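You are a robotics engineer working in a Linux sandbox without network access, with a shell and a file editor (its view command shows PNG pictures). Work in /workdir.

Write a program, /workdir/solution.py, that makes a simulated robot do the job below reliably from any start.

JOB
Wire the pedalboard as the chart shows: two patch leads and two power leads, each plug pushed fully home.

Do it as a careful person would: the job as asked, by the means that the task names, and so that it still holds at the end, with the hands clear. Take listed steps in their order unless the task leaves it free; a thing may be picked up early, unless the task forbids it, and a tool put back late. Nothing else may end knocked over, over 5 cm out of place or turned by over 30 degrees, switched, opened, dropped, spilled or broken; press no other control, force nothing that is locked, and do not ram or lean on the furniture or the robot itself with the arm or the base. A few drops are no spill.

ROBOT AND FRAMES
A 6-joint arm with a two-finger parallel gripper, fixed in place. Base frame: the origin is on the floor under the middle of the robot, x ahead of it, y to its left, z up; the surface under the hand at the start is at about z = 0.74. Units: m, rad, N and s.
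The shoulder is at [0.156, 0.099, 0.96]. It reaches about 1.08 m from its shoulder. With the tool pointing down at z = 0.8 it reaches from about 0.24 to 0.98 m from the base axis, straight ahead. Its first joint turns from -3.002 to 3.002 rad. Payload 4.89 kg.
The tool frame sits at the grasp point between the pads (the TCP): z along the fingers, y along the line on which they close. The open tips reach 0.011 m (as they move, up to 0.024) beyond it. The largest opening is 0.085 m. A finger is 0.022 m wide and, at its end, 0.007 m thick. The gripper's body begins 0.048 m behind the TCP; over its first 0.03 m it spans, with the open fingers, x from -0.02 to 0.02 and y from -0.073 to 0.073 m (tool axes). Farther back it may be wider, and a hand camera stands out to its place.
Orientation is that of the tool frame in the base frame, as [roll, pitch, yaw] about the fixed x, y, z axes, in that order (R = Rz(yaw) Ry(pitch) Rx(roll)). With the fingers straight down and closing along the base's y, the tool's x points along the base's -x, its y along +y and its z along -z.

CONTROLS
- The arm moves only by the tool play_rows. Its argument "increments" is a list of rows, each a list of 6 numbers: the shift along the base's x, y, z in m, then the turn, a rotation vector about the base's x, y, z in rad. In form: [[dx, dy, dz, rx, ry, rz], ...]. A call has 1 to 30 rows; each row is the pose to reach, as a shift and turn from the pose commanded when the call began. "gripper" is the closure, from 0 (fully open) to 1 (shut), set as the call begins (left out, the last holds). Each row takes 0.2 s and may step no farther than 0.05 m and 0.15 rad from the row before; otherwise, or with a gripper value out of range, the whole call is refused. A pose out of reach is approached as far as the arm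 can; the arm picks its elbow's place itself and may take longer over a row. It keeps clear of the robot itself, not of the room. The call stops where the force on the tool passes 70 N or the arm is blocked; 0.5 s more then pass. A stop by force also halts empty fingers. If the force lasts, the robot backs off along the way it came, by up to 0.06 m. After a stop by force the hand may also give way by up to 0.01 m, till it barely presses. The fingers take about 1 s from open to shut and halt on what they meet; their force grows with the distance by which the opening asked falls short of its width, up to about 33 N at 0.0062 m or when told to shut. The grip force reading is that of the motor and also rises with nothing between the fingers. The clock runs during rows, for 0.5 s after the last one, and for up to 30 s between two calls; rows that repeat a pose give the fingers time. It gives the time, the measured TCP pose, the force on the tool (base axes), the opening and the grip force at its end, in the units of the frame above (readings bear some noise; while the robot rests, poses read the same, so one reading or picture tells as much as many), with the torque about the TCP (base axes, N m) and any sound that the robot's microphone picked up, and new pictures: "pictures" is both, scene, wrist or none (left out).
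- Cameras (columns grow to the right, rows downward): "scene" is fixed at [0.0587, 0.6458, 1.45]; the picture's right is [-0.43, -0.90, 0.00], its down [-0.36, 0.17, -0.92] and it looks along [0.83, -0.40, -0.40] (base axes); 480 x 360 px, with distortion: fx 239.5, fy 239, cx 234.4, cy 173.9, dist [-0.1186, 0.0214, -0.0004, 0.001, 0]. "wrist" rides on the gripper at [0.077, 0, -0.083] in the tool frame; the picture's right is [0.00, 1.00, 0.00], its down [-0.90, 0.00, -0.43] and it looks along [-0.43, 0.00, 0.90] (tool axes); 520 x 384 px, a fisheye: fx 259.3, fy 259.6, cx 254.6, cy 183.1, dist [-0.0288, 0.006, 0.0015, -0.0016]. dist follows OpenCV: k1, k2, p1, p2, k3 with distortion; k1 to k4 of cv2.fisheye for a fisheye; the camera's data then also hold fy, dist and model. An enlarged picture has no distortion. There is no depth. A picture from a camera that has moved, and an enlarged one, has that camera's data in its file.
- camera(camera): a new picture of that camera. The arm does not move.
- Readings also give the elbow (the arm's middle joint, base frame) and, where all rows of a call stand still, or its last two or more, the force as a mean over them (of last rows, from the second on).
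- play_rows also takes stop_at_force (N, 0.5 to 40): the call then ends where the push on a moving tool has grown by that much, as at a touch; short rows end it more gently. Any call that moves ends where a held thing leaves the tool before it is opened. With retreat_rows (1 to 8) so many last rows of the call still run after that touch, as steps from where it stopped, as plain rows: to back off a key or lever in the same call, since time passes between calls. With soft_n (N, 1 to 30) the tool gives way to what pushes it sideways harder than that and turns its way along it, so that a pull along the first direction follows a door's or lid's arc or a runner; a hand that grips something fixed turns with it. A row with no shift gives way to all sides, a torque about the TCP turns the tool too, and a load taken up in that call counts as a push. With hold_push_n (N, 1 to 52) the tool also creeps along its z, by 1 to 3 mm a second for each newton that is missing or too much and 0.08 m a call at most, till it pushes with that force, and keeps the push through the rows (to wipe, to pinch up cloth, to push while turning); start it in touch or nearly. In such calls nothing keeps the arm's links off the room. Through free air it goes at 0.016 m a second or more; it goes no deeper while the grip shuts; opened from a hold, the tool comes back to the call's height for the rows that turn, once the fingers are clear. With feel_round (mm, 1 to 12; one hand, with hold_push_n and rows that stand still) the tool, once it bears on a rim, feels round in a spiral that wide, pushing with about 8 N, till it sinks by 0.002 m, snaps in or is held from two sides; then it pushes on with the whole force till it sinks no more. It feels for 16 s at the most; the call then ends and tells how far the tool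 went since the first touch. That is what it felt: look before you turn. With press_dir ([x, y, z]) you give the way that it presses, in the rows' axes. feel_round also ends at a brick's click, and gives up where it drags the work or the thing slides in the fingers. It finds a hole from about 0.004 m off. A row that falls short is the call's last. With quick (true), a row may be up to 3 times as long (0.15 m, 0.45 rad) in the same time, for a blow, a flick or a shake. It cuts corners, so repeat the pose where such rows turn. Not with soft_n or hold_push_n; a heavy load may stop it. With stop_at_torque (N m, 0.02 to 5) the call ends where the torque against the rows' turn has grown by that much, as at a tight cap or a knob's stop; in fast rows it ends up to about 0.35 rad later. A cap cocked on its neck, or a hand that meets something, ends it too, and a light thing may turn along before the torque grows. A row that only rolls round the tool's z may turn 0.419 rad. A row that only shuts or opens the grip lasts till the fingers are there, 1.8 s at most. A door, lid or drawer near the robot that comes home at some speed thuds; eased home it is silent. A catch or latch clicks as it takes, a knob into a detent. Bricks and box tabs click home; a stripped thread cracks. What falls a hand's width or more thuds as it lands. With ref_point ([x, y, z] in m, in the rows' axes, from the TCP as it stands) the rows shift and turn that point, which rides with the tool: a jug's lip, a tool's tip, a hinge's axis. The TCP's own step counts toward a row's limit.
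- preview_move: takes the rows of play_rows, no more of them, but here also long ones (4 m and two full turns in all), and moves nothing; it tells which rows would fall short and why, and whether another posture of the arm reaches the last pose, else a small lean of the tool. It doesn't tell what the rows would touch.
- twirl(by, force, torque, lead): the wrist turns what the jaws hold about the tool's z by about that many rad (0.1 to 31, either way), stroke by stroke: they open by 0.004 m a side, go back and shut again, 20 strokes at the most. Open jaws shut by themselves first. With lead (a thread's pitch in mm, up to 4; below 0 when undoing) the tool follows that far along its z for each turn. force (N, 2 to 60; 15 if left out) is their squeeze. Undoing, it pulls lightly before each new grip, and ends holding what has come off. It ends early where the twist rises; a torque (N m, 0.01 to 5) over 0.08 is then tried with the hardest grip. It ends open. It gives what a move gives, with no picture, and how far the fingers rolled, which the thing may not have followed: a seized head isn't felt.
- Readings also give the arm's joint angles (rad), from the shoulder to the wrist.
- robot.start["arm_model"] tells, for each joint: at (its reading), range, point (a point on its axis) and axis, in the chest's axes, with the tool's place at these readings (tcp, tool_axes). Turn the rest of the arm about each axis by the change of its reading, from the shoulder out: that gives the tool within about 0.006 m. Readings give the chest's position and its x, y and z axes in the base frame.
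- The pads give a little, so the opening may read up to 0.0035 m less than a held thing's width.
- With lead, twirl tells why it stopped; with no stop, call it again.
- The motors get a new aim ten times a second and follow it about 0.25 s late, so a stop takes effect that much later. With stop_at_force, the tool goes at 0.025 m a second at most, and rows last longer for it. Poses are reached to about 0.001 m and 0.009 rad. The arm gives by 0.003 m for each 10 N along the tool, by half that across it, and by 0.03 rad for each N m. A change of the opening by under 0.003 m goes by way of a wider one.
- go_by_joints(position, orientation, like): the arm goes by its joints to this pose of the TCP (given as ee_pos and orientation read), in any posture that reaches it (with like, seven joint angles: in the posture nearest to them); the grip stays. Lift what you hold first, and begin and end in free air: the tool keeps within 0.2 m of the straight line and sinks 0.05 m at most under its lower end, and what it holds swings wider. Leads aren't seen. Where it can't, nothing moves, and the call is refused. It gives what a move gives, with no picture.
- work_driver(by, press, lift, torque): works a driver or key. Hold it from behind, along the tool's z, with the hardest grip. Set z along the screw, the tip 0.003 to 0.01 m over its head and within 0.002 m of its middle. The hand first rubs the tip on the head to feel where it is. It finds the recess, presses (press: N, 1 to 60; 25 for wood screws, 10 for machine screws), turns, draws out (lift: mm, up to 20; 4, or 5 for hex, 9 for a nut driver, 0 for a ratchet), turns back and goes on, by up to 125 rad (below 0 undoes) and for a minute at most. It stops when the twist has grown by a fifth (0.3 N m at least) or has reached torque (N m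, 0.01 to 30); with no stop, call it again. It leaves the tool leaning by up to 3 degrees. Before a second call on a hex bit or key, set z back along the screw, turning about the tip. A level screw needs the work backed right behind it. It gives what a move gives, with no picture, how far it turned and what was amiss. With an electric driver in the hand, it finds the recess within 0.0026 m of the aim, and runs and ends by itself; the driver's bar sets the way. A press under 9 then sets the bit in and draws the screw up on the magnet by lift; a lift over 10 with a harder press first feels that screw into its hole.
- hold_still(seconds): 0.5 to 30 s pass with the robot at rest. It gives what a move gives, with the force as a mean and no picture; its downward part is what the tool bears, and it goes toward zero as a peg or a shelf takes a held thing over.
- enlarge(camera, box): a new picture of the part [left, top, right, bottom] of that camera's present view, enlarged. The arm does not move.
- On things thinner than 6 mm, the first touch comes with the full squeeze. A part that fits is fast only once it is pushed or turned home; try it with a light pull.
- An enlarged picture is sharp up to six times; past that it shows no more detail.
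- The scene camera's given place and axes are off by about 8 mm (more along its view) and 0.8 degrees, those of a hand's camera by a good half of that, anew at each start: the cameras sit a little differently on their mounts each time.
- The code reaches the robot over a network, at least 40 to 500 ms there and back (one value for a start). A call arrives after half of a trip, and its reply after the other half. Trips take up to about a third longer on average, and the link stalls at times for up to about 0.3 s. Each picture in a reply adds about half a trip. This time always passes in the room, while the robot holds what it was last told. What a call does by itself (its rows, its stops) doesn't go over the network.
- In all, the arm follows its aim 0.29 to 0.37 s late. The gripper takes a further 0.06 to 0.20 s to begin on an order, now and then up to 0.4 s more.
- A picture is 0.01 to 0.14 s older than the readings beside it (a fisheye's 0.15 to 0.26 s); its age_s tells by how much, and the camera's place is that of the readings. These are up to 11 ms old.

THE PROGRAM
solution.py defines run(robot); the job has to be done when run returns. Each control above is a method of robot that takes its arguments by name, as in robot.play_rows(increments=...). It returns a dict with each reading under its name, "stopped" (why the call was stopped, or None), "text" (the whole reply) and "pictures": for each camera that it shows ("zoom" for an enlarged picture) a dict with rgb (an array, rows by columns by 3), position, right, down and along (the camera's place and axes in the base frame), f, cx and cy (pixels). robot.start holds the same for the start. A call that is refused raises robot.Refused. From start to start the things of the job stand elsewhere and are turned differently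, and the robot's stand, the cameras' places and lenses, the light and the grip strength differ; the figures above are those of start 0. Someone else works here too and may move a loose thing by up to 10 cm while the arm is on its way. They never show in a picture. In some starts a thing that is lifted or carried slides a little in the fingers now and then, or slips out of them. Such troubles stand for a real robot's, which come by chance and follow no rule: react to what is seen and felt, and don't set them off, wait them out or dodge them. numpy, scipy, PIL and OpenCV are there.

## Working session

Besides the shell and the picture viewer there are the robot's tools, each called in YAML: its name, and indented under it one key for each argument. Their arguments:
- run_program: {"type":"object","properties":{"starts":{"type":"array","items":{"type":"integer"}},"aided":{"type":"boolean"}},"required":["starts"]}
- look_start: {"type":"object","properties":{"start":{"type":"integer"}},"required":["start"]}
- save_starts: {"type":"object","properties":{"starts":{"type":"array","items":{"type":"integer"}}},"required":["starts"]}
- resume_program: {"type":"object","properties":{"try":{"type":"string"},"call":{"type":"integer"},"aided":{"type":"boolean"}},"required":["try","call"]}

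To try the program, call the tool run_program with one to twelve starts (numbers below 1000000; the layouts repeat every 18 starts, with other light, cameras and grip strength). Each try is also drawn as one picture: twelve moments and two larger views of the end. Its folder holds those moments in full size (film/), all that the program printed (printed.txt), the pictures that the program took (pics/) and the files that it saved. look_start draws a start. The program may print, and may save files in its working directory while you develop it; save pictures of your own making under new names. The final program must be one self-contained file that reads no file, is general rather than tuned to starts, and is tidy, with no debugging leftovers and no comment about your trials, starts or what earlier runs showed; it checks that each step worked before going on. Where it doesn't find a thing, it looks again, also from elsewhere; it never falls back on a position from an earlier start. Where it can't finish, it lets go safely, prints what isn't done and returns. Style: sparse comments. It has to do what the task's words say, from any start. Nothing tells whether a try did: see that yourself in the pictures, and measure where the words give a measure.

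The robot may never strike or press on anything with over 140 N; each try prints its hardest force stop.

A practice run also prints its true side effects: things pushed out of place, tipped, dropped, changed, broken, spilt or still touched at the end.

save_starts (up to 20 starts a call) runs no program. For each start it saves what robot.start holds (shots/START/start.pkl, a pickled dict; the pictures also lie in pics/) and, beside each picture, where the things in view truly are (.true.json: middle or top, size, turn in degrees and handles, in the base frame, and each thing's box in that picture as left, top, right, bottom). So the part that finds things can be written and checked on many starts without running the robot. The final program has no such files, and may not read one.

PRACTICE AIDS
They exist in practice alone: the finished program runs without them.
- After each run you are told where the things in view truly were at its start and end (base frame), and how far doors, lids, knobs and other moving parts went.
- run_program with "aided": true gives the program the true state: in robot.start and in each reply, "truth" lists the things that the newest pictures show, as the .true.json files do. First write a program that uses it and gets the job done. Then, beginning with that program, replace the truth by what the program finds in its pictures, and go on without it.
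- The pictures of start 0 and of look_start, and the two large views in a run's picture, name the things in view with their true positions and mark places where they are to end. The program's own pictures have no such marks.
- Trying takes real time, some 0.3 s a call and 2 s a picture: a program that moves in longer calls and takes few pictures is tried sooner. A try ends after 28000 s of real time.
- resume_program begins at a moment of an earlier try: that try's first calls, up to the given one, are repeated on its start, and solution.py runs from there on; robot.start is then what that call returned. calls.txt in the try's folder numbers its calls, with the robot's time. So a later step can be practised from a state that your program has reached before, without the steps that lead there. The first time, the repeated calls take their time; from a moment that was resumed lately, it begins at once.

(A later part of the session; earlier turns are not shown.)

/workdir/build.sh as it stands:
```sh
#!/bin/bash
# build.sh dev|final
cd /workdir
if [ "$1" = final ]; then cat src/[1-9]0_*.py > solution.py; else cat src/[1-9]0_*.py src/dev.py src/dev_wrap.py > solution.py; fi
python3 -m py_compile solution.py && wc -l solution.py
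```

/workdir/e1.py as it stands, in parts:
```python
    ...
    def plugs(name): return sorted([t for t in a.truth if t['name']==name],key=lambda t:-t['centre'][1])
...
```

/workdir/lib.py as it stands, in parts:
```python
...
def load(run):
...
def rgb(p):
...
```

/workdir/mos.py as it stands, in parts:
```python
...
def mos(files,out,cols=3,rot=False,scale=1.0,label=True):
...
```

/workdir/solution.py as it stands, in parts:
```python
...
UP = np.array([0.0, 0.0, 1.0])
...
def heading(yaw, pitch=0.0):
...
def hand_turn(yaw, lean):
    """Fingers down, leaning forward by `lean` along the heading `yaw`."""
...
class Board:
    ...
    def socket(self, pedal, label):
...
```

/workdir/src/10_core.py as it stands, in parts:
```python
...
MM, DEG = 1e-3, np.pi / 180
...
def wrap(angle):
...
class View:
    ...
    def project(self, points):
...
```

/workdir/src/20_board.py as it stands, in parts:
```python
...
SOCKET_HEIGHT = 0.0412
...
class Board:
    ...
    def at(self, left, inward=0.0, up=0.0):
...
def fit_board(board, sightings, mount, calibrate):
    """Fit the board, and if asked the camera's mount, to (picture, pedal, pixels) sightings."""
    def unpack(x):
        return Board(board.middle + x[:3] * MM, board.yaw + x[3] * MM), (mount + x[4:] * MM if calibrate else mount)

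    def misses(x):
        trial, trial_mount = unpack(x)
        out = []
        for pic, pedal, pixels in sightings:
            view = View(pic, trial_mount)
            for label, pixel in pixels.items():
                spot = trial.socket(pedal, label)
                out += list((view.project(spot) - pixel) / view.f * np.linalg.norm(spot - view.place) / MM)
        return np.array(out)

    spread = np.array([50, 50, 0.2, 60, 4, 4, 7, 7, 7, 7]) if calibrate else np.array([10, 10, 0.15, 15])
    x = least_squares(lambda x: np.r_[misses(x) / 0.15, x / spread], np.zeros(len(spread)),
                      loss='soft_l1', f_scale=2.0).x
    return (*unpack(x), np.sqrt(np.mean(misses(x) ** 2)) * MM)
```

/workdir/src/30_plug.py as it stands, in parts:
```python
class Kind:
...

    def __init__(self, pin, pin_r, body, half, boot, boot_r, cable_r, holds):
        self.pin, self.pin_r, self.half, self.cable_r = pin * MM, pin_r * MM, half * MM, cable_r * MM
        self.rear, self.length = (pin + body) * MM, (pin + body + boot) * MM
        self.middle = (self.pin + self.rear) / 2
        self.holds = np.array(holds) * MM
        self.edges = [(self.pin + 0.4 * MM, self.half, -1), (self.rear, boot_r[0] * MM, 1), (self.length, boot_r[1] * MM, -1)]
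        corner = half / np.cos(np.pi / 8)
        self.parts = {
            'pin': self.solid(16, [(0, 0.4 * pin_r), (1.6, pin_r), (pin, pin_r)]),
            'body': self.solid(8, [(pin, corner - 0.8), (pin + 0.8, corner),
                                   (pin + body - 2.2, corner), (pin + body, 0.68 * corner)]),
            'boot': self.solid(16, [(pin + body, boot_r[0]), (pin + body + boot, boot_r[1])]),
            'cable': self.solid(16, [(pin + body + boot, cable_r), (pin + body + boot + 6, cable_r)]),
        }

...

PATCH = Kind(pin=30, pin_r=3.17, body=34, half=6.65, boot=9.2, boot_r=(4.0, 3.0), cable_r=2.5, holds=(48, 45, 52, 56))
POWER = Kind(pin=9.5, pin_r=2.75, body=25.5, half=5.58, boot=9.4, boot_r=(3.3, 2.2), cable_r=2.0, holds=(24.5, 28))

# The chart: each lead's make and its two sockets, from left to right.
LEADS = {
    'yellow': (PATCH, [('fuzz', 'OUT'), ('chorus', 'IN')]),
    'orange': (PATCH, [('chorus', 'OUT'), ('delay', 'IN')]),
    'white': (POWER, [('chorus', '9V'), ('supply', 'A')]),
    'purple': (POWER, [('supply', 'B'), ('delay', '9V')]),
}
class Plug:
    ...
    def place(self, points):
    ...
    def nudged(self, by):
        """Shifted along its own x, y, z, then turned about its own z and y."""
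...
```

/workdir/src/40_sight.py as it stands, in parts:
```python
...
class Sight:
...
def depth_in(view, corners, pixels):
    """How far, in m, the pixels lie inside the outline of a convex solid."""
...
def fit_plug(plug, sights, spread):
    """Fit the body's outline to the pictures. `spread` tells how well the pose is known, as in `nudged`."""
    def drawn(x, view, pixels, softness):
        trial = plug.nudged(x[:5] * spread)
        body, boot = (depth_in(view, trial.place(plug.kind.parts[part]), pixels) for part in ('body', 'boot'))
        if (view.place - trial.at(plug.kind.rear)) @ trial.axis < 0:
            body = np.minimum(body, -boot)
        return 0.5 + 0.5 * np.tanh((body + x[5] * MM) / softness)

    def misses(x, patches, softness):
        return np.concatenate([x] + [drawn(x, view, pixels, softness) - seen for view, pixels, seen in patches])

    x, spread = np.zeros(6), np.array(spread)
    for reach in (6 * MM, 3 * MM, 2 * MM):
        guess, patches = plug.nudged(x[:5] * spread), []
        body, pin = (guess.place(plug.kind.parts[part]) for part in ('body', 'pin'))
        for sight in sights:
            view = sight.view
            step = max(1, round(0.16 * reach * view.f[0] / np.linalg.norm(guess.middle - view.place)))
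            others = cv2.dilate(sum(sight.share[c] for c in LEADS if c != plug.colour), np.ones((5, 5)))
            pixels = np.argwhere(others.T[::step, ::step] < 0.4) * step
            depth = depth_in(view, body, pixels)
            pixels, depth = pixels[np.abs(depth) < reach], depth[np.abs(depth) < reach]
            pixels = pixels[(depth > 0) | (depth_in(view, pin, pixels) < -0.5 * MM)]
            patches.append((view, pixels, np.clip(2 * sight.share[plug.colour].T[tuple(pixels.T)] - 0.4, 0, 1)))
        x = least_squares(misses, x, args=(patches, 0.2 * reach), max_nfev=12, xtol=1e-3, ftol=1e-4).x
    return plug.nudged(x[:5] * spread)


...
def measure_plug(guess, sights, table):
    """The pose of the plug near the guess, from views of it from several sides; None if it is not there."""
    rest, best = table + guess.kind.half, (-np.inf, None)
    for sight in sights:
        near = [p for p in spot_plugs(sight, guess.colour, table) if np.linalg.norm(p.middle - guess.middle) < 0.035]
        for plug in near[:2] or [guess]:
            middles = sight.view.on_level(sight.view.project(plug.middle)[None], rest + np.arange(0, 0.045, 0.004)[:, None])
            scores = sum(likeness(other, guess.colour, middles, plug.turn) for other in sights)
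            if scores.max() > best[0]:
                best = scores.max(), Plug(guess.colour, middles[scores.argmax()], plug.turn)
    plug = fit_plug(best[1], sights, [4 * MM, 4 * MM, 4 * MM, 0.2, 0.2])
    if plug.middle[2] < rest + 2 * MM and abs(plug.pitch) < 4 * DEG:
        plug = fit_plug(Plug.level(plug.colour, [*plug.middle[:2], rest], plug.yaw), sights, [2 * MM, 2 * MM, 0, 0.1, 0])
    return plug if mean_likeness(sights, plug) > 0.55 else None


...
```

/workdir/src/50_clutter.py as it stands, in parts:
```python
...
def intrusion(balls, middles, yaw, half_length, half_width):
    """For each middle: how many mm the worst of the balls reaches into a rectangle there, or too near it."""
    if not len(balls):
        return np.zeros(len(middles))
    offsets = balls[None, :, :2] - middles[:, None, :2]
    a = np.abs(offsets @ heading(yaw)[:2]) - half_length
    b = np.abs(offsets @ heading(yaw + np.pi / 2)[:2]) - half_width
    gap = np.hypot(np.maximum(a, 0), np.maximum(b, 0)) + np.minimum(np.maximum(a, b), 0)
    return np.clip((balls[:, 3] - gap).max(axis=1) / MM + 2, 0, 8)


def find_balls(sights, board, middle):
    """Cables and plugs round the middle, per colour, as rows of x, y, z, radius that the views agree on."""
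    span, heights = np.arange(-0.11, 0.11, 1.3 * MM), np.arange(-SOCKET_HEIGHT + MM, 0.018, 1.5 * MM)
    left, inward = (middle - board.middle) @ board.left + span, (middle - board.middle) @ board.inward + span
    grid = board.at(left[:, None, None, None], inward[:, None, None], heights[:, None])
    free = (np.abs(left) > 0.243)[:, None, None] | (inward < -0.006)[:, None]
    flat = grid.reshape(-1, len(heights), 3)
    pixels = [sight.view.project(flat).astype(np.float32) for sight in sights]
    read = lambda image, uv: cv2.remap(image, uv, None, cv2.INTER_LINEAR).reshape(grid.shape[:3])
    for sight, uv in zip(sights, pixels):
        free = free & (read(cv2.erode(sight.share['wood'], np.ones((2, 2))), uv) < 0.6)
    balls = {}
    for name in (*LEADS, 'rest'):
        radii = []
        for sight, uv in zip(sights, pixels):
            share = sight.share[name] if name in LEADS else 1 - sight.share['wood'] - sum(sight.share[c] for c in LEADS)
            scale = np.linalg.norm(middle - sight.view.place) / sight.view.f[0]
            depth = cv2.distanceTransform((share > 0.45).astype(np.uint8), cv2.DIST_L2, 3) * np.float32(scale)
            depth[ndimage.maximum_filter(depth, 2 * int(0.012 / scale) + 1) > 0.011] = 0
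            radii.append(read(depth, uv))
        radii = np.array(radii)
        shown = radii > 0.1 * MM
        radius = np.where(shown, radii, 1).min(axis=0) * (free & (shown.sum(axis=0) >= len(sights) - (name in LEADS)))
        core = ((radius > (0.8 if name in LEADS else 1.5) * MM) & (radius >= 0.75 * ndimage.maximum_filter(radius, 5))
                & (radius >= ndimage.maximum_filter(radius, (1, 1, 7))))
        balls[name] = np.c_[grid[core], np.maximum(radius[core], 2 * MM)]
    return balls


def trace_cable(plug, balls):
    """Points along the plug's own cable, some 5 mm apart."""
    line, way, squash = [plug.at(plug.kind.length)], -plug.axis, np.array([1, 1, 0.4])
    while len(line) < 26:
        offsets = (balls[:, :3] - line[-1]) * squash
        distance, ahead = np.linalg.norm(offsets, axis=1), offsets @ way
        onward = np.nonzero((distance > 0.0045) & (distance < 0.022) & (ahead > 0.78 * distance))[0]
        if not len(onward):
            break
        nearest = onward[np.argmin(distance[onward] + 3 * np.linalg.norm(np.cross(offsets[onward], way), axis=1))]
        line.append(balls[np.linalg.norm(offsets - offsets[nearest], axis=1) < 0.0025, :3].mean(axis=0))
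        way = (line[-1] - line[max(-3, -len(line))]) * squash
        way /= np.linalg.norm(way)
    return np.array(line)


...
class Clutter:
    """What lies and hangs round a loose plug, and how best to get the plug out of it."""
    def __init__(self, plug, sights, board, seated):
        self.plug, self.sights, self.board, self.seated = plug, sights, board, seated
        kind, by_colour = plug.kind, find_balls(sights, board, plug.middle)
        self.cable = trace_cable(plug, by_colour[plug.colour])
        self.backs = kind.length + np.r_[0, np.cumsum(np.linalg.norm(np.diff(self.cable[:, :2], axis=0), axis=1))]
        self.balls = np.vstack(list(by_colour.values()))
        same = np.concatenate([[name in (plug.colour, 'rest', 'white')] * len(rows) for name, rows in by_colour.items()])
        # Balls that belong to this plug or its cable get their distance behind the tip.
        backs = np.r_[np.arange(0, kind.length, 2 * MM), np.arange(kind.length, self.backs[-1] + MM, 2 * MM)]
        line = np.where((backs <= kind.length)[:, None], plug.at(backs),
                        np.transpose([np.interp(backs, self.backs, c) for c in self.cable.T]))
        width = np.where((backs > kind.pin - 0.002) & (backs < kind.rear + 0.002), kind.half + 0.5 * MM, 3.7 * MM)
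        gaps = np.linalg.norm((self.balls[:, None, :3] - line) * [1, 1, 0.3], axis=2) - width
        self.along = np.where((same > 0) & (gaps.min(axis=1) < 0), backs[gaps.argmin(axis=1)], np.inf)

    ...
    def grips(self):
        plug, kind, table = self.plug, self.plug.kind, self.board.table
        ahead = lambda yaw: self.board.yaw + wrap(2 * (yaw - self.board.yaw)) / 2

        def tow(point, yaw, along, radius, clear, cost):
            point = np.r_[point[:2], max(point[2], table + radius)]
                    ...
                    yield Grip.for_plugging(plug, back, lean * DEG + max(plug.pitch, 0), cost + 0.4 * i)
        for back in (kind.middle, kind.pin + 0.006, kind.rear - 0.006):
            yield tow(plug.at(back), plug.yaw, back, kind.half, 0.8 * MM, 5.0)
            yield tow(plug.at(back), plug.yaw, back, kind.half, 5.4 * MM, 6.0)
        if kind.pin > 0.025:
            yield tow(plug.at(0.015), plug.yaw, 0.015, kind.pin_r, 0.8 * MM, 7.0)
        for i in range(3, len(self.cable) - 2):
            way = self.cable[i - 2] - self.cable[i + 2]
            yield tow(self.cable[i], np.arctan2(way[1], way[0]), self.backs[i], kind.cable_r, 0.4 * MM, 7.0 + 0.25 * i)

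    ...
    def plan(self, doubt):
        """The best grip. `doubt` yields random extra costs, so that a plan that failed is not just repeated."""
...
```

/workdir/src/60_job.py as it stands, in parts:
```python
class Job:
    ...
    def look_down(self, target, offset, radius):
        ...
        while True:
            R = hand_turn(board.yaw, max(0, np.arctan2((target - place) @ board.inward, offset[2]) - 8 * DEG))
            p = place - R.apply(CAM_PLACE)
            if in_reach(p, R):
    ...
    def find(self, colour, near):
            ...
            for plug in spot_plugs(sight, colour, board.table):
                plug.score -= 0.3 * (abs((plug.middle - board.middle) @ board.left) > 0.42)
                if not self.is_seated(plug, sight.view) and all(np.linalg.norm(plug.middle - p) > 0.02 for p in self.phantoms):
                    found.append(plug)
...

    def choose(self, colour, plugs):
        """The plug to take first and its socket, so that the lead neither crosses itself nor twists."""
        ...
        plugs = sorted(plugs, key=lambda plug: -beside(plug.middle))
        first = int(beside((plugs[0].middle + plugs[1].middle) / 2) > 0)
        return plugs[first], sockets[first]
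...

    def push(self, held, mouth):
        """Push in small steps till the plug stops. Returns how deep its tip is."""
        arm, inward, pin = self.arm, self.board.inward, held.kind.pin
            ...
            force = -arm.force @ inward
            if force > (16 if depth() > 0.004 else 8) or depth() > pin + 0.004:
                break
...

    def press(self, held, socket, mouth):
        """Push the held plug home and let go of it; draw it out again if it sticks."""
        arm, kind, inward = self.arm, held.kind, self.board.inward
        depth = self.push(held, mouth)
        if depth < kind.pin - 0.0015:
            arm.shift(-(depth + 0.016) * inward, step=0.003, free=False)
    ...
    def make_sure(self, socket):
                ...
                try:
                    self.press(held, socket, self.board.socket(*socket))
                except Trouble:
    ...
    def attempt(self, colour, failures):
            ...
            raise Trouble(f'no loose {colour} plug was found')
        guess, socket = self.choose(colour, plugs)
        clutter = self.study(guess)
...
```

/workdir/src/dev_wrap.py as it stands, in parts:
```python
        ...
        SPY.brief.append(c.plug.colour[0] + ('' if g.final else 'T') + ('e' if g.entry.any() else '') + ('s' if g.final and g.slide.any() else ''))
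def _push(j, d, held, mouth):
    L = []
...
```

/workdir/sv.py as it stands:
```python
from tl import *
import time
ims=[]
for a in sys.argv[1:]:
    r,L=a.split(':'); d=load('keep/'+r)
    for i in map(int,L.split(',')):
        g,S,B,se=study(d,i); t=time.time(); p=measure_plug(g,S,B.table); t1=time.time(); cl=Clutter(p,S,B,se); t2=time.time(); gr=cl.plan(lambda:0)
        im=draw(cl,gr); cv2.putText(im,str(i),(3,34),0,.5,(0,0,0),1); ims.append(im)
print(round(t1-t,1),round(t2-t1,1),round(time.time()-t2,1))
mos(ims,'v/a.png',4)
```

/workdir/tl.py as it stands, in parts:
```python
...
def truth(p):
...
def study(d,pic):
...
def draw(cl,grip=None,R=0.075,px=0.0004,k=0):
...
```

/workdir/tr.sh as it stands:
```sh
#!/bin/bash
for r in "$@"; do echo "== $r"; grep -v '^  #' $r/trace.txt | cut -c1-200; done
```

View /workdir/v/a.png

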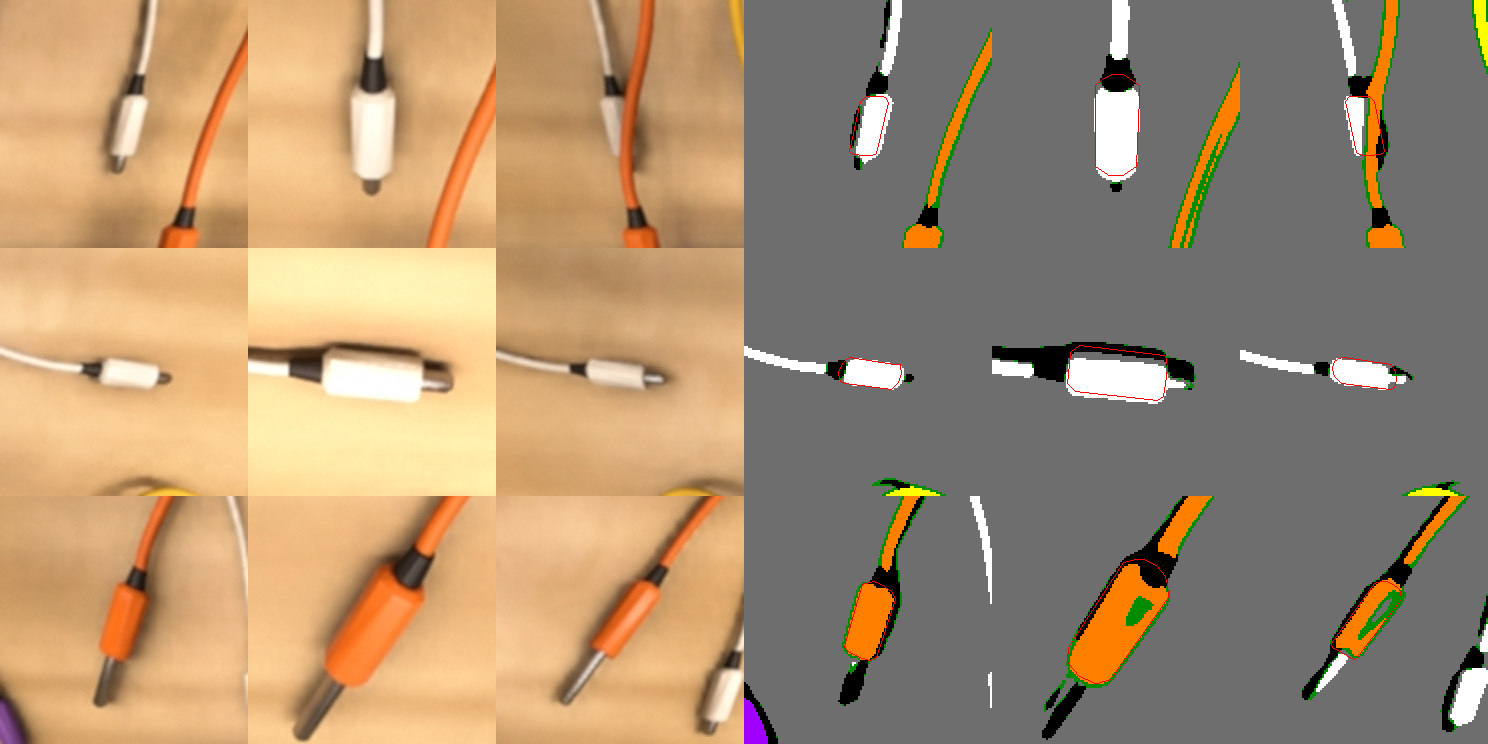

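```bash
cd /workdir; cat > w2.py <<'E'
from tl import *
d=load('keep/010_start7')
for i in (293,294,295,52,53,54):
    p=d['pics'][i]; print(i,{k:np.round(p[k],2).tolist() for k in('f','cx','cy','along')},p['e']['kw'])
for i in (18,23,42,52,95):
    g,S,B,se=study(d,i); p=measure_plug(g,S,B.table); bc=find_balls(S,B,p.middle)
    for n,b in bc.items():
        q=p.turn.inv().apply(b[:,:3]-p.middle); m=(abs(q[:,0])<.025)&(abs(q[:,1])<.018)&(abs(q[:,1])>.007)
        if m.any(): print(i,n,m.sum(),'y',np.unique(np.round(q[m,1]*1e3)),'z',np.unique(np.round((b[m,2]-B.table)*1e3)),'r',np.unique(np.round(b[m,3]*1e3,1))[[0,-1]])
E
python3 w2.py
```

```text
293 {'f': 218.8, 'cx': 50.7, 'cy': 468.9, 'along': [0.43, 0.01, -0.9]} {'camera': 'wrist', 'box': [264, 0, 488, 224]}
294 {'f': 462.1, 'cx': 260.2, 'cy': 446.4, 'along': [0.83, 0.03, -0.56]} {'camera': 'wrist', 'box': [146, 0, 363, 217]}
295 {'f': 217.2, 'cx': 465.6, 'cy': 465.6, 'along': [0.43, 0.01, -0.9]} {'camera': 'wrist', 'box': [22, 0, 250, 227]}
52 {'f': 217.8, 'cx': 466.8, 'cy': 466.8, 'along': [0.43, 0.01, -0.9]} {'camera': 'wrist', 'box': [22, 0, 248, 226]}
53 {'f': 459.6, 'cx': 258.8, 'cy': 444.8, 'along': [0.83, 0.02, -0.56]} {'camera': 'wrist', 'box': [146, 0, 364, 218]}
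54 {'f': 218.1, 'cx': 52.1, 'cy': 467.6, 'along': [0.43, 0.01, -0.9]} {'camera': 'wrist', 'box': [264, 0, 489, 225]}
18 yellow 29 y [-16. -15. -14. -13. -12. -11. -10.  -9.  -8.  -7.   7.   8.] z [ 1. 24. 25. 27. 28. 30. 33. 34. 36. 37. 39. 40. 42. 43.] r [2.  3.2]
18 white 8 y [-11. -10.  -9.  -8.] z [25. 27. 28. 30. 31. 33.] r [2.1 3. ]
23 yellow 6 y [-7.  8.] z [ 1. 10.] r [2.  2.9]
42 orange 1 y [9.] z [1.] r [2. 2.]
52 orange 8 y [8. 9.] z [1. 3. 4.] r [2. 2.]
95 orange 2 y [7. 8.] z [1.] r [2.  2.1]
```

```bash
cd /workdir; python3 - <<'E'
s=open('src/50_clutter.py').read()
a=s.index('def find_balls'); b=s.index('def trace_cable')
s=s[:a]+'''def silhouette(view, plug):
    mask = np.zeros(view.rgb.shape[:2], np.float32)
    for part in plug.kind.parts.values():
        outline = cv2.convexHull(np.rint(view.project(plug.place(part))).astype(np.int32))
        cv2.fillConvexPoly(mask, outline, 1)
    return cv2.dilate(mask, np.ones((3, 3)), iterations=3)


def find_balls(sights, board, plug):
    """Cables and other plugs round the plug, per colour, as rows of x, y, z, radius that the views agree on."""
    span, heights = np.arange(-0.11, 0.11, 1.3 * MM), np.arange(-SOCKET_HEIGHT + MM, 0.018, 1.5 * MM)
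    left, inward = ((plug.middle - board.middle) @ way + span for way in (board.left, board.inward))
    grid = board.at(left[:, None, None, None], inward[:, None, None], heights[:, None])
    pixels = [sight.view.project(grid.reshape(-1, len(heights), 3)).astype(np.float32) for sight in sights]

    def read(images):
        return np.array([cv2.remap(image, uv, None, cv2.INTER_LINEAR).reshape(grid.shape[:3])
                         for image, uv in zip(images, pixels)])

    def thickness(sight, name):
        share = sight.share[name] if name in LEADS else 1 - sight.share['wood'] - sum(sight.share[c] for c in LEADS)
        scale = np.linalg.norm(plug.middle - sight.view.place) / sight.view.f[0]
        depth = cv2.distanceTransform((share > 0.45).astype(np.uint8), cv2.DIST_L2, 3) * np.float32(scale)
        return depth * (ndimage.maximum_filter(depth, 2 * int(0.012 / scale) + 1) < 0.011)

    free = (np.abs(left) > 0.243)[:, None, None] | (inward < -0.006)[:, None]
    free = free & (read(cv2.erode(sight.share['wood'], np.ones((2, 2))) for sight in sights) < 0.6).all(axis=0)
    apart = read(silhouette(sight.view, plug) for sight in sights) < 0.5
    low, balls = heights < 0.012 - SOCKET_HEIGHT, {}
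    for name in (*LEADS, 'rest'):
        radii = read(thickness(sight, name) for sight in sights)
        shown = radii > 0.1 * MM
        # What lies on the table may be hidden from one side.
        agreed = shown.all(axis=0) | low if name in LEADS else shown.all(axis=0) & low
        radius = np.where(shown, radii, 1).min(axis=0) * (free & agreed & ((shown & apart).sum(axis=0) >= 2))
        core = ((radius > (0.8 if name in LEADS else 1.8) * MM) & (radius >= 0.75 * ndimage.maximum_filter(radius, 5))
                & (radius >= ndimage.maximum_filter(radius, (1, 1, 7))))
        balls[name] = np.c_[grid[core], np.maximum(radius[core], 2 * MM)]
    return balls


'''+s[b:]
s=s.replace("find_balls(sights, board, plug.middle)","find_balls(sights, board, plug)")
open('src/50_clutter.py','w').write(s)

s=open('src/40_sight.py').read()
a=s.index('    def drawn(x'); b=s.index('    x, spread = np.zeros(6)')
s=s[:a]+'''    parts = plug.kind.parts
    # Only the upper faces of a white body are sure to show; the others may pass for its shadow.
    lit = parts['body'][parts['body'][:, 2] > (0 if plug.colour == 'white' else -1)]

    def misses(x, patches, softness):
        trial, out = plug.nudged(x[:5] * spread), [x]
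        for view, pixels, seen in patches:
            least, most, boot = (depth_in(view, trial.place(part), pixels) for part in (lit, parts['body'], parts['boot']))
            bounds = np.array([least, most])
            if (view.place - trial.at(plug.kind.rear)) @ trial.axis < 0:
                bounds = np.minimum(bounds, -boot)
            out.append(seen - np.clip(seen, *(0.5 + 0.5 * np.tanh((bounds + x[5] * MM) / softness))))
        return np.concatenate(out)

'''+s[b:]
s=s.replace("body, pin = (guess.place(plug.kind.parts[part]) for part in ('body', 'pin'))","body, pin = guess.place(parts['body']), guess.place(parts['pin'])")
open('src/40_sight.py','w').write(s)
E
cat > w3.py <<'E'
from tl import *
import sys
for r in ('010_start7','010_start13'):
    d=load('keep/'+r)
    for e in d['extra']:
        if e[0]!='study' or e[2]!='white': continue
        i=e[1]; g,S,B,se=study(d,i)
        T=min([t for t in truth(d['pics'][i]) if t.colour==g.colour],key=lambda t:np.linalg.norm(t.middle-g.middle))
        p=fit_plug(T.nudged([.001,.001,.002,.05,0]),S,[4*MM,4*MM,4*MM,.2,.2])
        q=measure_plug(g,S,B.table)
        f=lambda p:(np.round(T.turn.inv().apply(p.middle-T.middle)*1e3,1),round(np.degrees(wrap(p.yaw-T.yaw)),1),round(np.degrees(p.pitch),1))
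        print(r[4:],i,*f(p),'|',*(f(q) if q else [None]))
E
python3 w3.py
```

```text
start7 127 [-0.8 -0.1  2.8] -0.0 -0.7 | [-0.8 -0.1  2.8] -0.0 -0.5
start7 135 [-0.8  0.5  2.4] -0.0 -0.4 | [-0.2  0.5  0.7] 0.2 0.0
start7 143 [-1.1 -0.2  3. ] 0.3 -1.3 | [-1.1 -0.2  3. ] 0.3 -1.3
start7 151 [-0.4  0.4  2.6] -0.4 -0.5 | [0.1 0.3 0.8] -0.5 0.0
start7 159 [-0.7  0.2  2.6] 0.0 -0.0 | [-0.3  0.2  0.9] -0.2 0.0
start7 167 [-0.5  0.5  2.3] 0.1 -0.4 | [-0.2  0.4  0.7] 0.6 0.0
start7 175 [-0.4  0.3  2.1] 0.1 -0.1 | [0.  0.2 0.8] 0.1 0.0
start7 183 [-1.3  0.1  2.3] 0.7 1.0 | [-1.2  0.1  1.6] 0.2 0.0
start7 192 [-0.2  0.7  2.4] 0.9 -0.1 | [0.4 0.4 0.9] 1.0 0.0
start7 199 [-1.1  0.7  1.8] 0.5 -0.3 | [-0.7  0.5  0.7] 0.9 0.0
start7 204 [-0.5  0.8  1.8] 0.3 0.2 | [-0.2  0.6  0.7] 0.1 0.0
start7 209 [-0.8  0.4  2. ] 1.7 0.5 | [-0.3  0.2  0.7] 1.3 0.0
start7 214 [-0.1  0.7  1.6] 0.9 0.7 | [0.1 0.5 0.7] 0.7 0.0
start7 221 [-0.8  1.1  2.2] 0.4 0.9 | [-0.2  0.8  0.7] -0.1 0.0
start7 228 [-0.4  0.3  1.5] 0.4 1.9 | [-0.3  0.2  0.8] 0.1 0.0
start7 232 [-0.2  0.9  2. ] -0.0 -0.2 | [0.2 0.6 0.8] 0.1 0.0
start7 239 [-1.2  0.4  1.9] 0.5 0.1 | [-0.9  0.1  0.8] 0.7 0.0
start7 285 [-0.7  0.3  1.9] -0.6 -0.7 | [-0.4 -0.   0.7] -0.4 0.0
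start7 293 [-0.5  0.3  1.7] 0.6 -0.2 | [-0.5 -0.   0.6] 0.5 0.0
start7 297 [-0.3  0.3  1.8] 0.1 -0.9 | [-0.4 -0.   0.6] 0.5 0.0
start7 305 [-0.   0.3  1.3] -0.2 -1.3 | [-0.1  0.1  0.5] 0.4 0.0
start13 104 [-0.7  1.1  1.8] 0.6 1.4 | [-0.4  1.   0.8] 0.2 0.0
start13 113 [-1.7  0.9  2. ] 0.5 0.5 | [-1.3  0.8  0.8] 0.3 0.0
start13 123 [-1.8  0.8  2.9] 0.2 -3.2 | [-1.8  0.8  2.9] 0.2 -3.1
start13 128 [-1.6  0.4  1.6] 0.2 -0.3 | [-1.3  0.2  0.7] 0.2 0.0
```

```bash
cd /workdir; python3 - <<'E'
s=open('src/40_sight.py').read()
s=s.replace("if plug.middle[2] < rest + 2 * MM and abs(plug.pitch) < 4 * DEG:","if plug.middle[2] < rest + (3.5 if plug.colour == 'white' else 2) * MM and abs(plug.pitch) < 5 * DEG:")
open('src/40_sight.py','w').write(s)
s=open('src/20_board.py').read()
s=s.replace("np.array([10, 10, 0.15, 15])","np.array([10, 10, 0.01, 15])")
open('src/20_board.py','w').write(s)
E
cat > sa.py <<'E'
# all studies of runs: recompute and draw those that are not plain FINAL
from tl import *
import sys,os
ims=[]; only=os.environ.get('ALL')
for r in sys.argv[1:]:
    d=load('keep/'+r); out=[]
    for e in d['extra']:
        if e[0]!='study': continue
        i=e[1]; g,S,B,se=study(d,i); p=measure_plug(g,S,B.table)
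        if p is None: out.append(f'{i}:None'); continue
        cl=Clutter(p,S,B,se); gr=cl.plan(lambda:0)
        out.append(f"{i}{p.colour[0]}:{('F' if gr.final else 'T')+str(round(gr.cost)) if gr else '-'}")
        if only or not gr or gr.cost>2.5:
            im=draw(cl,gr,R=0.06); cv2.putText(im,f'{r[9:]}:{i}',(3,34),0,.5,(0,0,0),1); ims.append(im)
    print(r,*out)
for k in range(0,len(ims),20): mos(ims[k:k+20],f'v/a{k//20}.png',5)
print(len(ims))
E
time python3 sa.py 010_start7 010_start13
```

```text
010_start7 9y:F0 18y:F0 23y:F0 28y:F0 33y:F0 42o:F0 47o:F0 52o:F0 57o:F0 62o:F0 67o:F0 72o:F0 77o:F0 86o:T6 90o:F0 95o:F0 100o:F0 105o:F0 110o:F0 114o:F0 118o:F0 123o:F0 127w:F1 135w:F0 143w:F0 151w:F0 159w:F0 167w:F0 175w:F0 183w:F0 192w:F1 199w:F1 204w:F0 209w:F0 214w:F0 221w:F0 228w:F0 232w:F0 239w:F0 243p:F0 252p:F0 272o:F5 276o:F7 285w:F0 293w:F0 297w:F0 305w:F0
010_start13 9y:F0 15y:F0 21y:F0 27y:F0 33y:F0 38y:F0 48y:F0 53y:F0 58y:F0 67o:F0 76o:F0 81o:F0 85o:F0 104w:F2 113w:F0 123w:F2 128w:F0 137p:F0 146p:F0
3
real	4m18.740s
user	5m25.690s
sys	0m36.603s
```

View /workdir/v/a0.png

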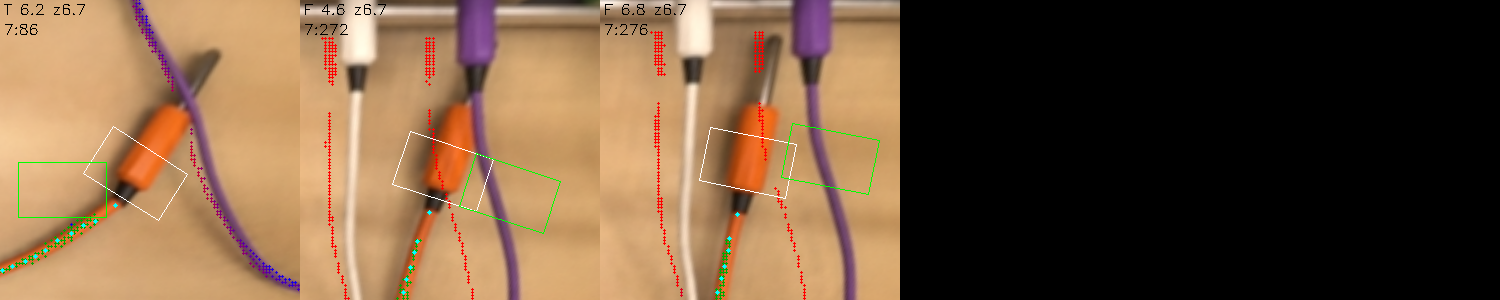

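```bash
cd /workdir; ./tr.sh keep/010_start13 | grep -v "^ *locate" | cut -c1-170 | grep -E "FIND|TROUBLE|stopped|PUSH" | head -50
```

```text
FIND pic8 yellow(l145 d135 z6.7 yaw32 pit0 s1.5) yellow(l212 d180 z6.7 yaw32 pit0 s1.5)
FIND pic14 yellow(l211 d181 z6.7 yaw32 pit0 s1.5) yellow(l162 d146 z6.7 yaw32 pit0 s1.4)
FIND pic20 yellow(l190 d141 z6.7 yaw42 pit0 s1.5) yellow(l215 d180 z6.7 yaw22 pit0 s1.4)
FIND pic26 yellow(l239 d170 z6.7 yaw42 pit0 s1.5) yellow(l203 d103 z6.7 yaw42 pit0 s1.4)
FIND pic32 yellow(l239 d170 z6.7 yaw42 pit0 s1.5) yellow(l216 d119 z6.7 yaw52 pit0 s1.5)
FIND pic37 yellow(l274 d146 z6.7 yaw22 pit0 s1.4) yellow(l178 d100 z6.7 yaw12 pit0 s1.3)
PUSH -3.3:-0.0 2.2:0.1 5.8:1.4 12.1:2.8 18.6:3.9 27.7:8.9 29.1:9.1 29.8:9.1 31.2:11.2 31.2:14.1 31.2:17.3 side -2.2 0.4
FIND pic47 yellow(l265 d136 z6.7 yaw72 pit0 s1.2)
FIND pic52 yellow(l256 d114 z6.7 yaw62 pit0 s1.4)
FIND pic57 yellow(l221 d204 z6.7 yaw92 pit0 s1.4)
PUSH -2.6:-0.2 3.0:-0.3 5.5:1.3 12.4:2.7 18.8:3.5 27.4:8.7 28.3:8.9 30.2:8.5 31.0:9.0 31.6:9.5 31.6:13.5 33.1:13.4 34.1:13.9 side 1.7 -0.0
FIND pic66 orange(l-66 d119 z6.7 yaw-18 pit-0 s1.4) orange(l-140 d148 z6.7 yaw-18 pit-0 s1.3)
PUSH -3.0:0.0 2.8:0.1 5.7:1.1 13.2:3.8 18.9:4.4 27.4:9.0 29.2:9.0 30.0:9.1 31.3:9.1 31.3:10.3 31.4:16.7 side -0.2 3.1
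FIND pic75 orange(l-136 d140 z6.7 yaw-68 pit-0 s1.3)
FIND pic80 orange(l-134 d128 z6.7 yaw-58 pit-0 s1.4)
FIND pic84 orange(l-24 d42 z6.7 yaw22 pit0 s1.2)
PUSH -2.4:-0.1 3.0:0.5 6.0:0.2 12.5:2.4 18.7:2.9 27.3:9.0 27.8:9.0 29.1:8.9 30.8:9.1 31.7:8.9 31.8:13.0 32.9:13.5 33.4:14.5 side 0.2 1.5
FIND pic96 white(l7 d-51 z5.6 yaw-88 pit-0 s1.2) white(l79 d121 z5.6 yaw32 pit0 s1.1)
!! TROUBLE study a white plug was not where it seemed to be #342
FIND pic103 white(l11 d81 z5.6 yaw32 pit0 s1.1) white(l78 d121 z5.6 yaw32 pit0 s1.1)
FIND pic112 white(l-29 d78 z5.6 yaw22 pit0 s1.5) white(l-135 d-113 z5.6 yaw-98 pit-0 s1.1)
PUSH -3.6:-0.3 1.7:2.7 4.4:6.6 7.9:6.4 8.6:7.5 8.7:11.1 8.7:13.0 8.7:16.5 side -0.4 3.4
FIND pic122 white(l83 d122 z5.6 yaw32 pit0 s1.2)
FIND pic127 white(l110 d119 z5.6 yaw42 pit0 s1.4)
PUSH -3.4:0.3 2.1:1.5 4.6:4.0 7.3:7.6 9.0:6.2 9.8:6.2 10.5:8.7 10.5:10.6 10.5:16.8 side -1.2 1.4
FIND pic136 purple(l-300 d40 z5.6 yaw42 pit0 s1.5) purple(l-362 d-9 z5.6 yaw42 pit0 s1.2)
PUSH -2.8:-0.0 2.2:1.0 5.6:5.1 9.0:5.9 9.5:5.7 10.5:6.5 10.5:10.3 10.6:15.2 10.6:17.5 side -0.5 2.6
FIND pic145 purple(l-316 d21 z5.6 yaw-48 pit-0 s1.5)
PUSH -3.3:-0.2 2.5:1.1 4.7:3.7 7.9:6.7 9.1:6.3 9.3:6.2 10.6:8.7 10.7:13.5 11.6:14.2 12.3:13.0 13.8:11.9 side -0.6 0.5
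```

```bash
cd /workdir; python3 - <<'E'
s=open('src/50_clutter.py').read()
a=s.index('def silhouette'); b=s.index('def trace_cable')
s=s[:a]+'''def covered(view, plug, balls):
    """A mask of the pixels that the plug and the balls account for."""
    mask = np.zeros(view.rgb.shape[:2], np.float32)
    for part in plug.kind.parts.values():
        cv2.fillConvexPoly(mask, cv2.convexHull(np.rint(view.project(plug.place(part))).astype(np.int32)), 1)
    sizes = view.f[0] * balls[:, 3] / np.linalg.norm(balls[:, :3] - view.place, axis=1)
    for (u, v), size in zip(view.project(balls[:, :3]), sizes):
        cv2.circle(mask, (round(u), round(v)), round(size), 1, -1)
    return cv2.dilate(mask, np.ones((3, 3)), iterations=3)


def find_balls(sights, board, plug):
    """Cables and other plugs round the plug, per colour, as rows of x, y, z, radius that the views agree on."""
    span, heights = np.arange(-0.11, 0.11, 1.3 * MM), np.arange(-SOCKET_HEIGHT + MM, 0.018, 1.5 * MM)
    left, inward = ((plug.middle - board.middle) @ way + span for way in (board.left, board.inward))
    grid = board.at(left[:, None, None, None], inward[:, None, None], heights[:, None])
    pixels = [sight.view.project(grid.reshape(-1, len(heights), 3)).astype(np.float32) for sight in sights]
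    before = lambda gap: (np.abs(left) > 0.24 + gap)[:, None, None] | (inward < -gap)[:, None]

    def read(images):
        return np.array([cv2.remap(image, uv, None, cv2.INTER_LINEAR).reshape(grid.shape[:3])
                         for image, uv in zip(images, pixels)])

    def thickness(sight, name):
        share = sight.share[name] if name in LEADS else 1 - sight.share['wood'] - sum(sight.share[c] for c in LEADS)
        scale = np.linalg.norm(plug.middle - sight.view.place) / sight.view.f[0]
        depth = cv2.distanceTransform((share > 0.45).astype(np.uint8), cv2.DIST_L2, 3) * np.float32(scale)
        return depth * (ndimage.maximum_filter(depth, 2 * int(0.012 / scale) + 1) < 0.011)

    def cores(radii, allowed, known, least):
        fresh = (radii > 0.1 * MM) & (read(covered(sight.view, plug, known) for sight in sights) < 0.5)
        radius = np.where(radii > 0.1 * MM, radii, 1).min(axis=0) * (allowed & (fresh.sum(axis=0) >= 2))
        core = ((radius > least) & (radius >= 0.75 * ndimage.maximum_filter(radius, 5))
                & (radius >= ndimage.maximum_filter(radius, (1, 1, 7))))
        return np.r_[known, np.c_[grid[core], np.maximum(radius[core], 2 * MM)]]

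    solid = before(0.006) & (read(cv2.erode(sight.share['wood'], np.ones((2, 2))) for sight in sights) < 0.6).all(axis=0)
    balls, none = {}, np.zeros((0, 4))
    for name in (*LEADS, 'rest'):
        radii = read(thickness(sight, name) for sight in sights)
        agreed = solid & (radii > 0.1 * MM).all(axis=0)
        if name in LEADS:
            # Two views will do for what all three have left unexplained, as one may have it hidden.
            balls[name] = cores(radii, solid & before(0.02), cores(radii, agreed, none, 0.8 * MM), 1.1 * MM)
        else:
            balls[name] = cores(radii, agreed & (heights < 0.012 - SOCKET_HEIGHT), none, 1.8 * MM)
    return balls


'''+s[b:]
open('src/50_clutter.py','w').write(s)
E
python3 sv.py 010_start7:18,23,42,47,52,86,95,192,272,276 010_start13:21,104
```

```text
3.1 1.3 0.2
```

View /workdir/v/a.png

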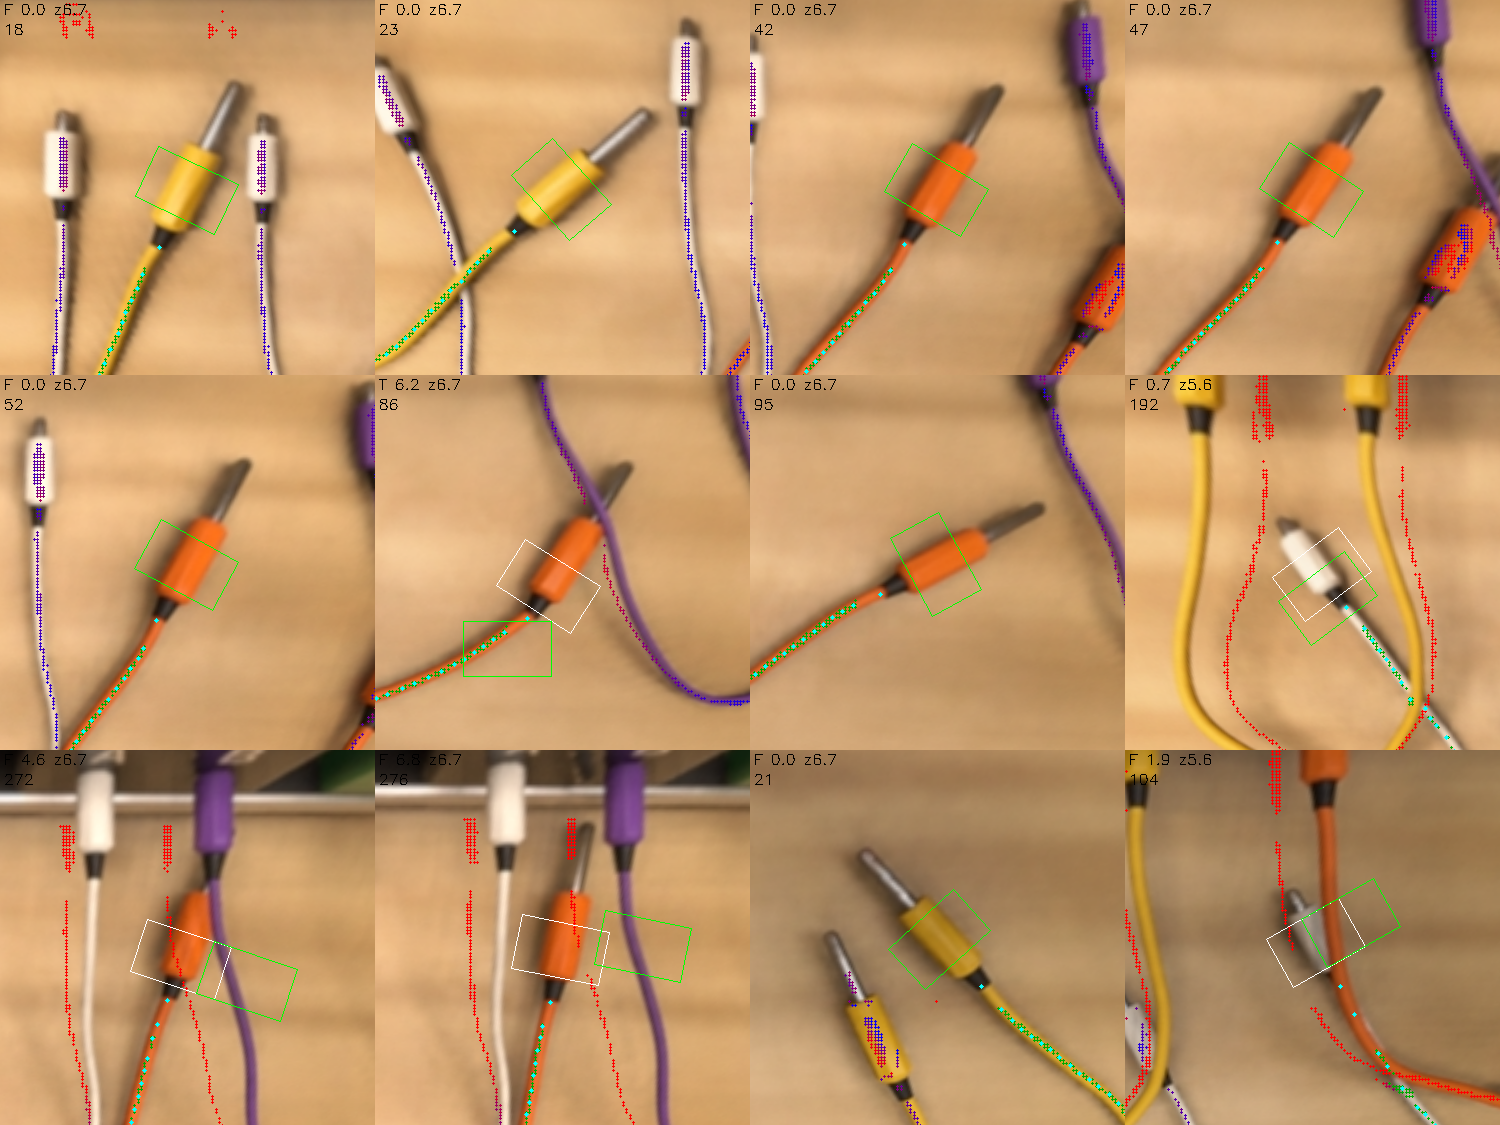

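```bash
cd /workdir; python3 - <<'E'
s=open('src/50_clutter.py').read()
s=s.replace('''def covered(view, plug, balls):
    """A mask of the pixels that the plug and the balls account for."""
    mask = np.zeros(view.rgb.shape[:2], np.float32)
    for part in plug.kind.parts.values():
        cv2.fillConvexPoly(mask, cv2.convexHull(np.rint(view.project(plug.place(part))).astype(np.int32)), 1)
''','''def covered(view, solids, balls):
    """A mask of the pixels that the convex solids and the balls account for."""
    mask = np.zeros(view.rgb.shape[:2], np.float32)
    for corners in solids:
        cv2.fillConvexPoly(mask, cv2.convexHull(np.rint(view.project(corners)).astype(np.int32)), 1)
''')
s=s.replace('''    def cores(radii, allowed, known, least):
        fresh = (radii > 0.1 * MM) & (read(covered(sight.view, plug, known) for sight in sights) < 0.5)''','''    def cores(radii, allowed, own, known, least):
        fresh = (radii > 0.1 * MM) & (read(covered(sight.view, own, known) for sight in sights) < 0.5)''')
s=s.replace('''        if name in LEADS:
            # Two views will do for what all three have left unexplained, as one may have it hidden.
            balls[name] = cores(radii, solid & before(0.02), cores(radii, agreed, none, 0.8 * MM), 1.1 * MM)
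        else:
            balls[name] = cores(radii, agreed & (heights < 0.012 - SOCKET_HEIGHT), none, 1.8 * MM)''','''        own = [plug.place(part) for part in plug.kind.parts.values() if name in (plug.colour, 'white', 'rest')]
        if name in LEADS:
            # Two views will do for what all three have left unexplained, as one may have it hidden.
            balls[name] = cores(radii, solid & before(0.02), own, cores(radii, agreed, own, none, 0.8 * MM), 1.1 * MM)
        else:
            balls[name] = cores(radii, agreed & (heights < 0.012 - SOCKET_HEIGHT), own, none, 1.8 * MM)''')
s=s.replace('''    """For each middle: how many mm the worst of the balls reaches into a rectangle there, or too near it."""
    if not len(balls):''','''    """For each middle: how many mm the worst of the balls reach into a rectangle there, or too near it."""
    if len(balls) < 3:''')
s=s.replace("    return np.clip((balls[:, 3] - gap).max(axis=1) / MM + 2, 0, 8)","    return np.clip(np.partition(balls[:, 3] - gap, -3, axis=1)[:, -3:] / MM + 2, 0, 8).mean(axis=1)")
s=s.replace('''        for back in (kind.middle, kind.pin + 0.006, kind.rear - 0.006):
            yield tow(plug.at(back), plug.yaw, back, kind.half, 0.8 * MM, 5.0)
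            yield tow(plug.at(back), plug.yaw, back, kind.half, 5.4 * MM, 6.0)''','''        for back, cost in ((kind.middle, 7.0), (kind.pin + 0.006, 8.0), (kind.rear - 0.006, 8.0)):
            yield tow(plug.at(back), plug.yaw, back, kind.half, 0.8 * MM, cost)
            yield tow(plug.at(back), plug.yaw, back, kind.half, 5.4 * MM, cost + 1.5)''')
s=s.replace("kind.pin_r, 0.8 * MM, 7.0)","kind.pin_r, 0.8 * MM, 10.0)").replace("0.4 * MM, 7.0 + 0.25 * i)","0.4 * MM, 10.0 + 0.25 * i)")
open('src/50_clutter.py','w').write(s)

s=open('src/60_job.py').read()
s=s.replace('''            R = hand_turn(board.yaw, max(0, np.arctan2((target - place) @ board.inward, offset[2]) - 8 * DEG))
''','''            ahead, aside = (target - place) @ board.inward, (target - place) @ board.left
            lean = max(0, np.arctan2(ahead, np.hypot(aside, offset[2])) - 8 * DEG)
            R = Rot.from_rotvec(np.arctan2(aside, offset[2]) * board.inward) * hand_turn(board.yaw, lean)
''')
s=s.replace('''                plug.score -= 0.3 * (abs((plug.middle - board.middle) @ board.left) > 0.42)
''','''                aside, inward = abs((plug.middle - board.middle) @ board.left), (plug.middle - board.middle) @ board.inward
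                plug.score -= 0.3 * (aside > 0.42) + 0.6 * (aside < 0.26 and inward > 0)
''')
s=s.replace('''    def choose(self, colour, plugs):''','''    def choose(self, colour, plugs, other):''')
s=s.replace('''        first = int(beside((plugs[0].middle + plugs[1].middle) / 2) > 0)''','''        first = int((beside((plugs[0].middle + plugs[1].middle) / 2) > 0) != other)''')
s=s.replace("self.choose(colour, plugs)","self.choose(colour, plugs, failures % 4 > 1)")
s=s.replace('''    def push(self, held, mouth):
        """Push in small steps till the plug stops. Returns how deep its tip is."""''','''    def push(self, held, mouth, most):
        """Push in small steps till the force reaches `most`. Returns how deep the plug's tip is."""''')
s=s.replace("if force > (16 if depth() > 0.004 else 8) or depth() > pin + 0.004:","if force > (most if depth() > 0.004 else 10) or depth() > pin + 0.004:")
s=s.replace('''    def press(self, held, socket, mouth):''','''    def press(self, held, socket, mouth, again=False):''')
s=s.replace('''        depth = self.push(held, mouth)
        if depth < kind.pin - 0.0015:''','''        depth = self.push(held, mouth, kind.force + 5 * again)
        if depth < kind.pin - (0.0015 if again else 0.004):''')
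s=s.replace("self.press(held, socket, self.board.socket(*socket))","self.press(held, socket, self.board.socket(*socket), again=True)")
open('src/60_job.py','w').write(s)
s=open('src/30_plug.py').read()
s=s.replace("cable_r, holds):","cable_r, holds, force):").replace("        self.holds = np.array(holds) * MM\n","        self.holds, self.force = np.array(holds) * MM, force\n")
s=s.replace("cable_r=2.5, holds=(48, 45, 52, 56))","cable_r=2.5,\n             holds=(48, 45, 52, 56), force=13)").replace("cable_r=2.0, holds=(24.5, 28))","cable_r=2.0,\n             holds=(24.5, 28), force=11)")
open('src/30_plug.py','w').write(s)
s=open('src/dev_wrap.py').read()
s=s.replace("def _push(j, d, held, mouth):","def _push(j, d, held, mouth, most):")
open('src/dev_wrap.py','w').write(s)
E
./build.sh dev; python3 - <<'E'
exec(open('/workdir/solution.py').read())
inward=heading(0); aside=-0.11
R=Rot.from_rotvec(np.arctan2(aside,0.22)*inward)*hand_turn(0,0); print(R.apply(UP))
E
python3 sv.py 010_start7:272,276,23,42 010_start13:21,104,9,53
```

```text
1221 solution.py
[ 1.22464680e-16 -4.47213595e-01 -8.94427191e-01]
3.6 1.6 0.1
```

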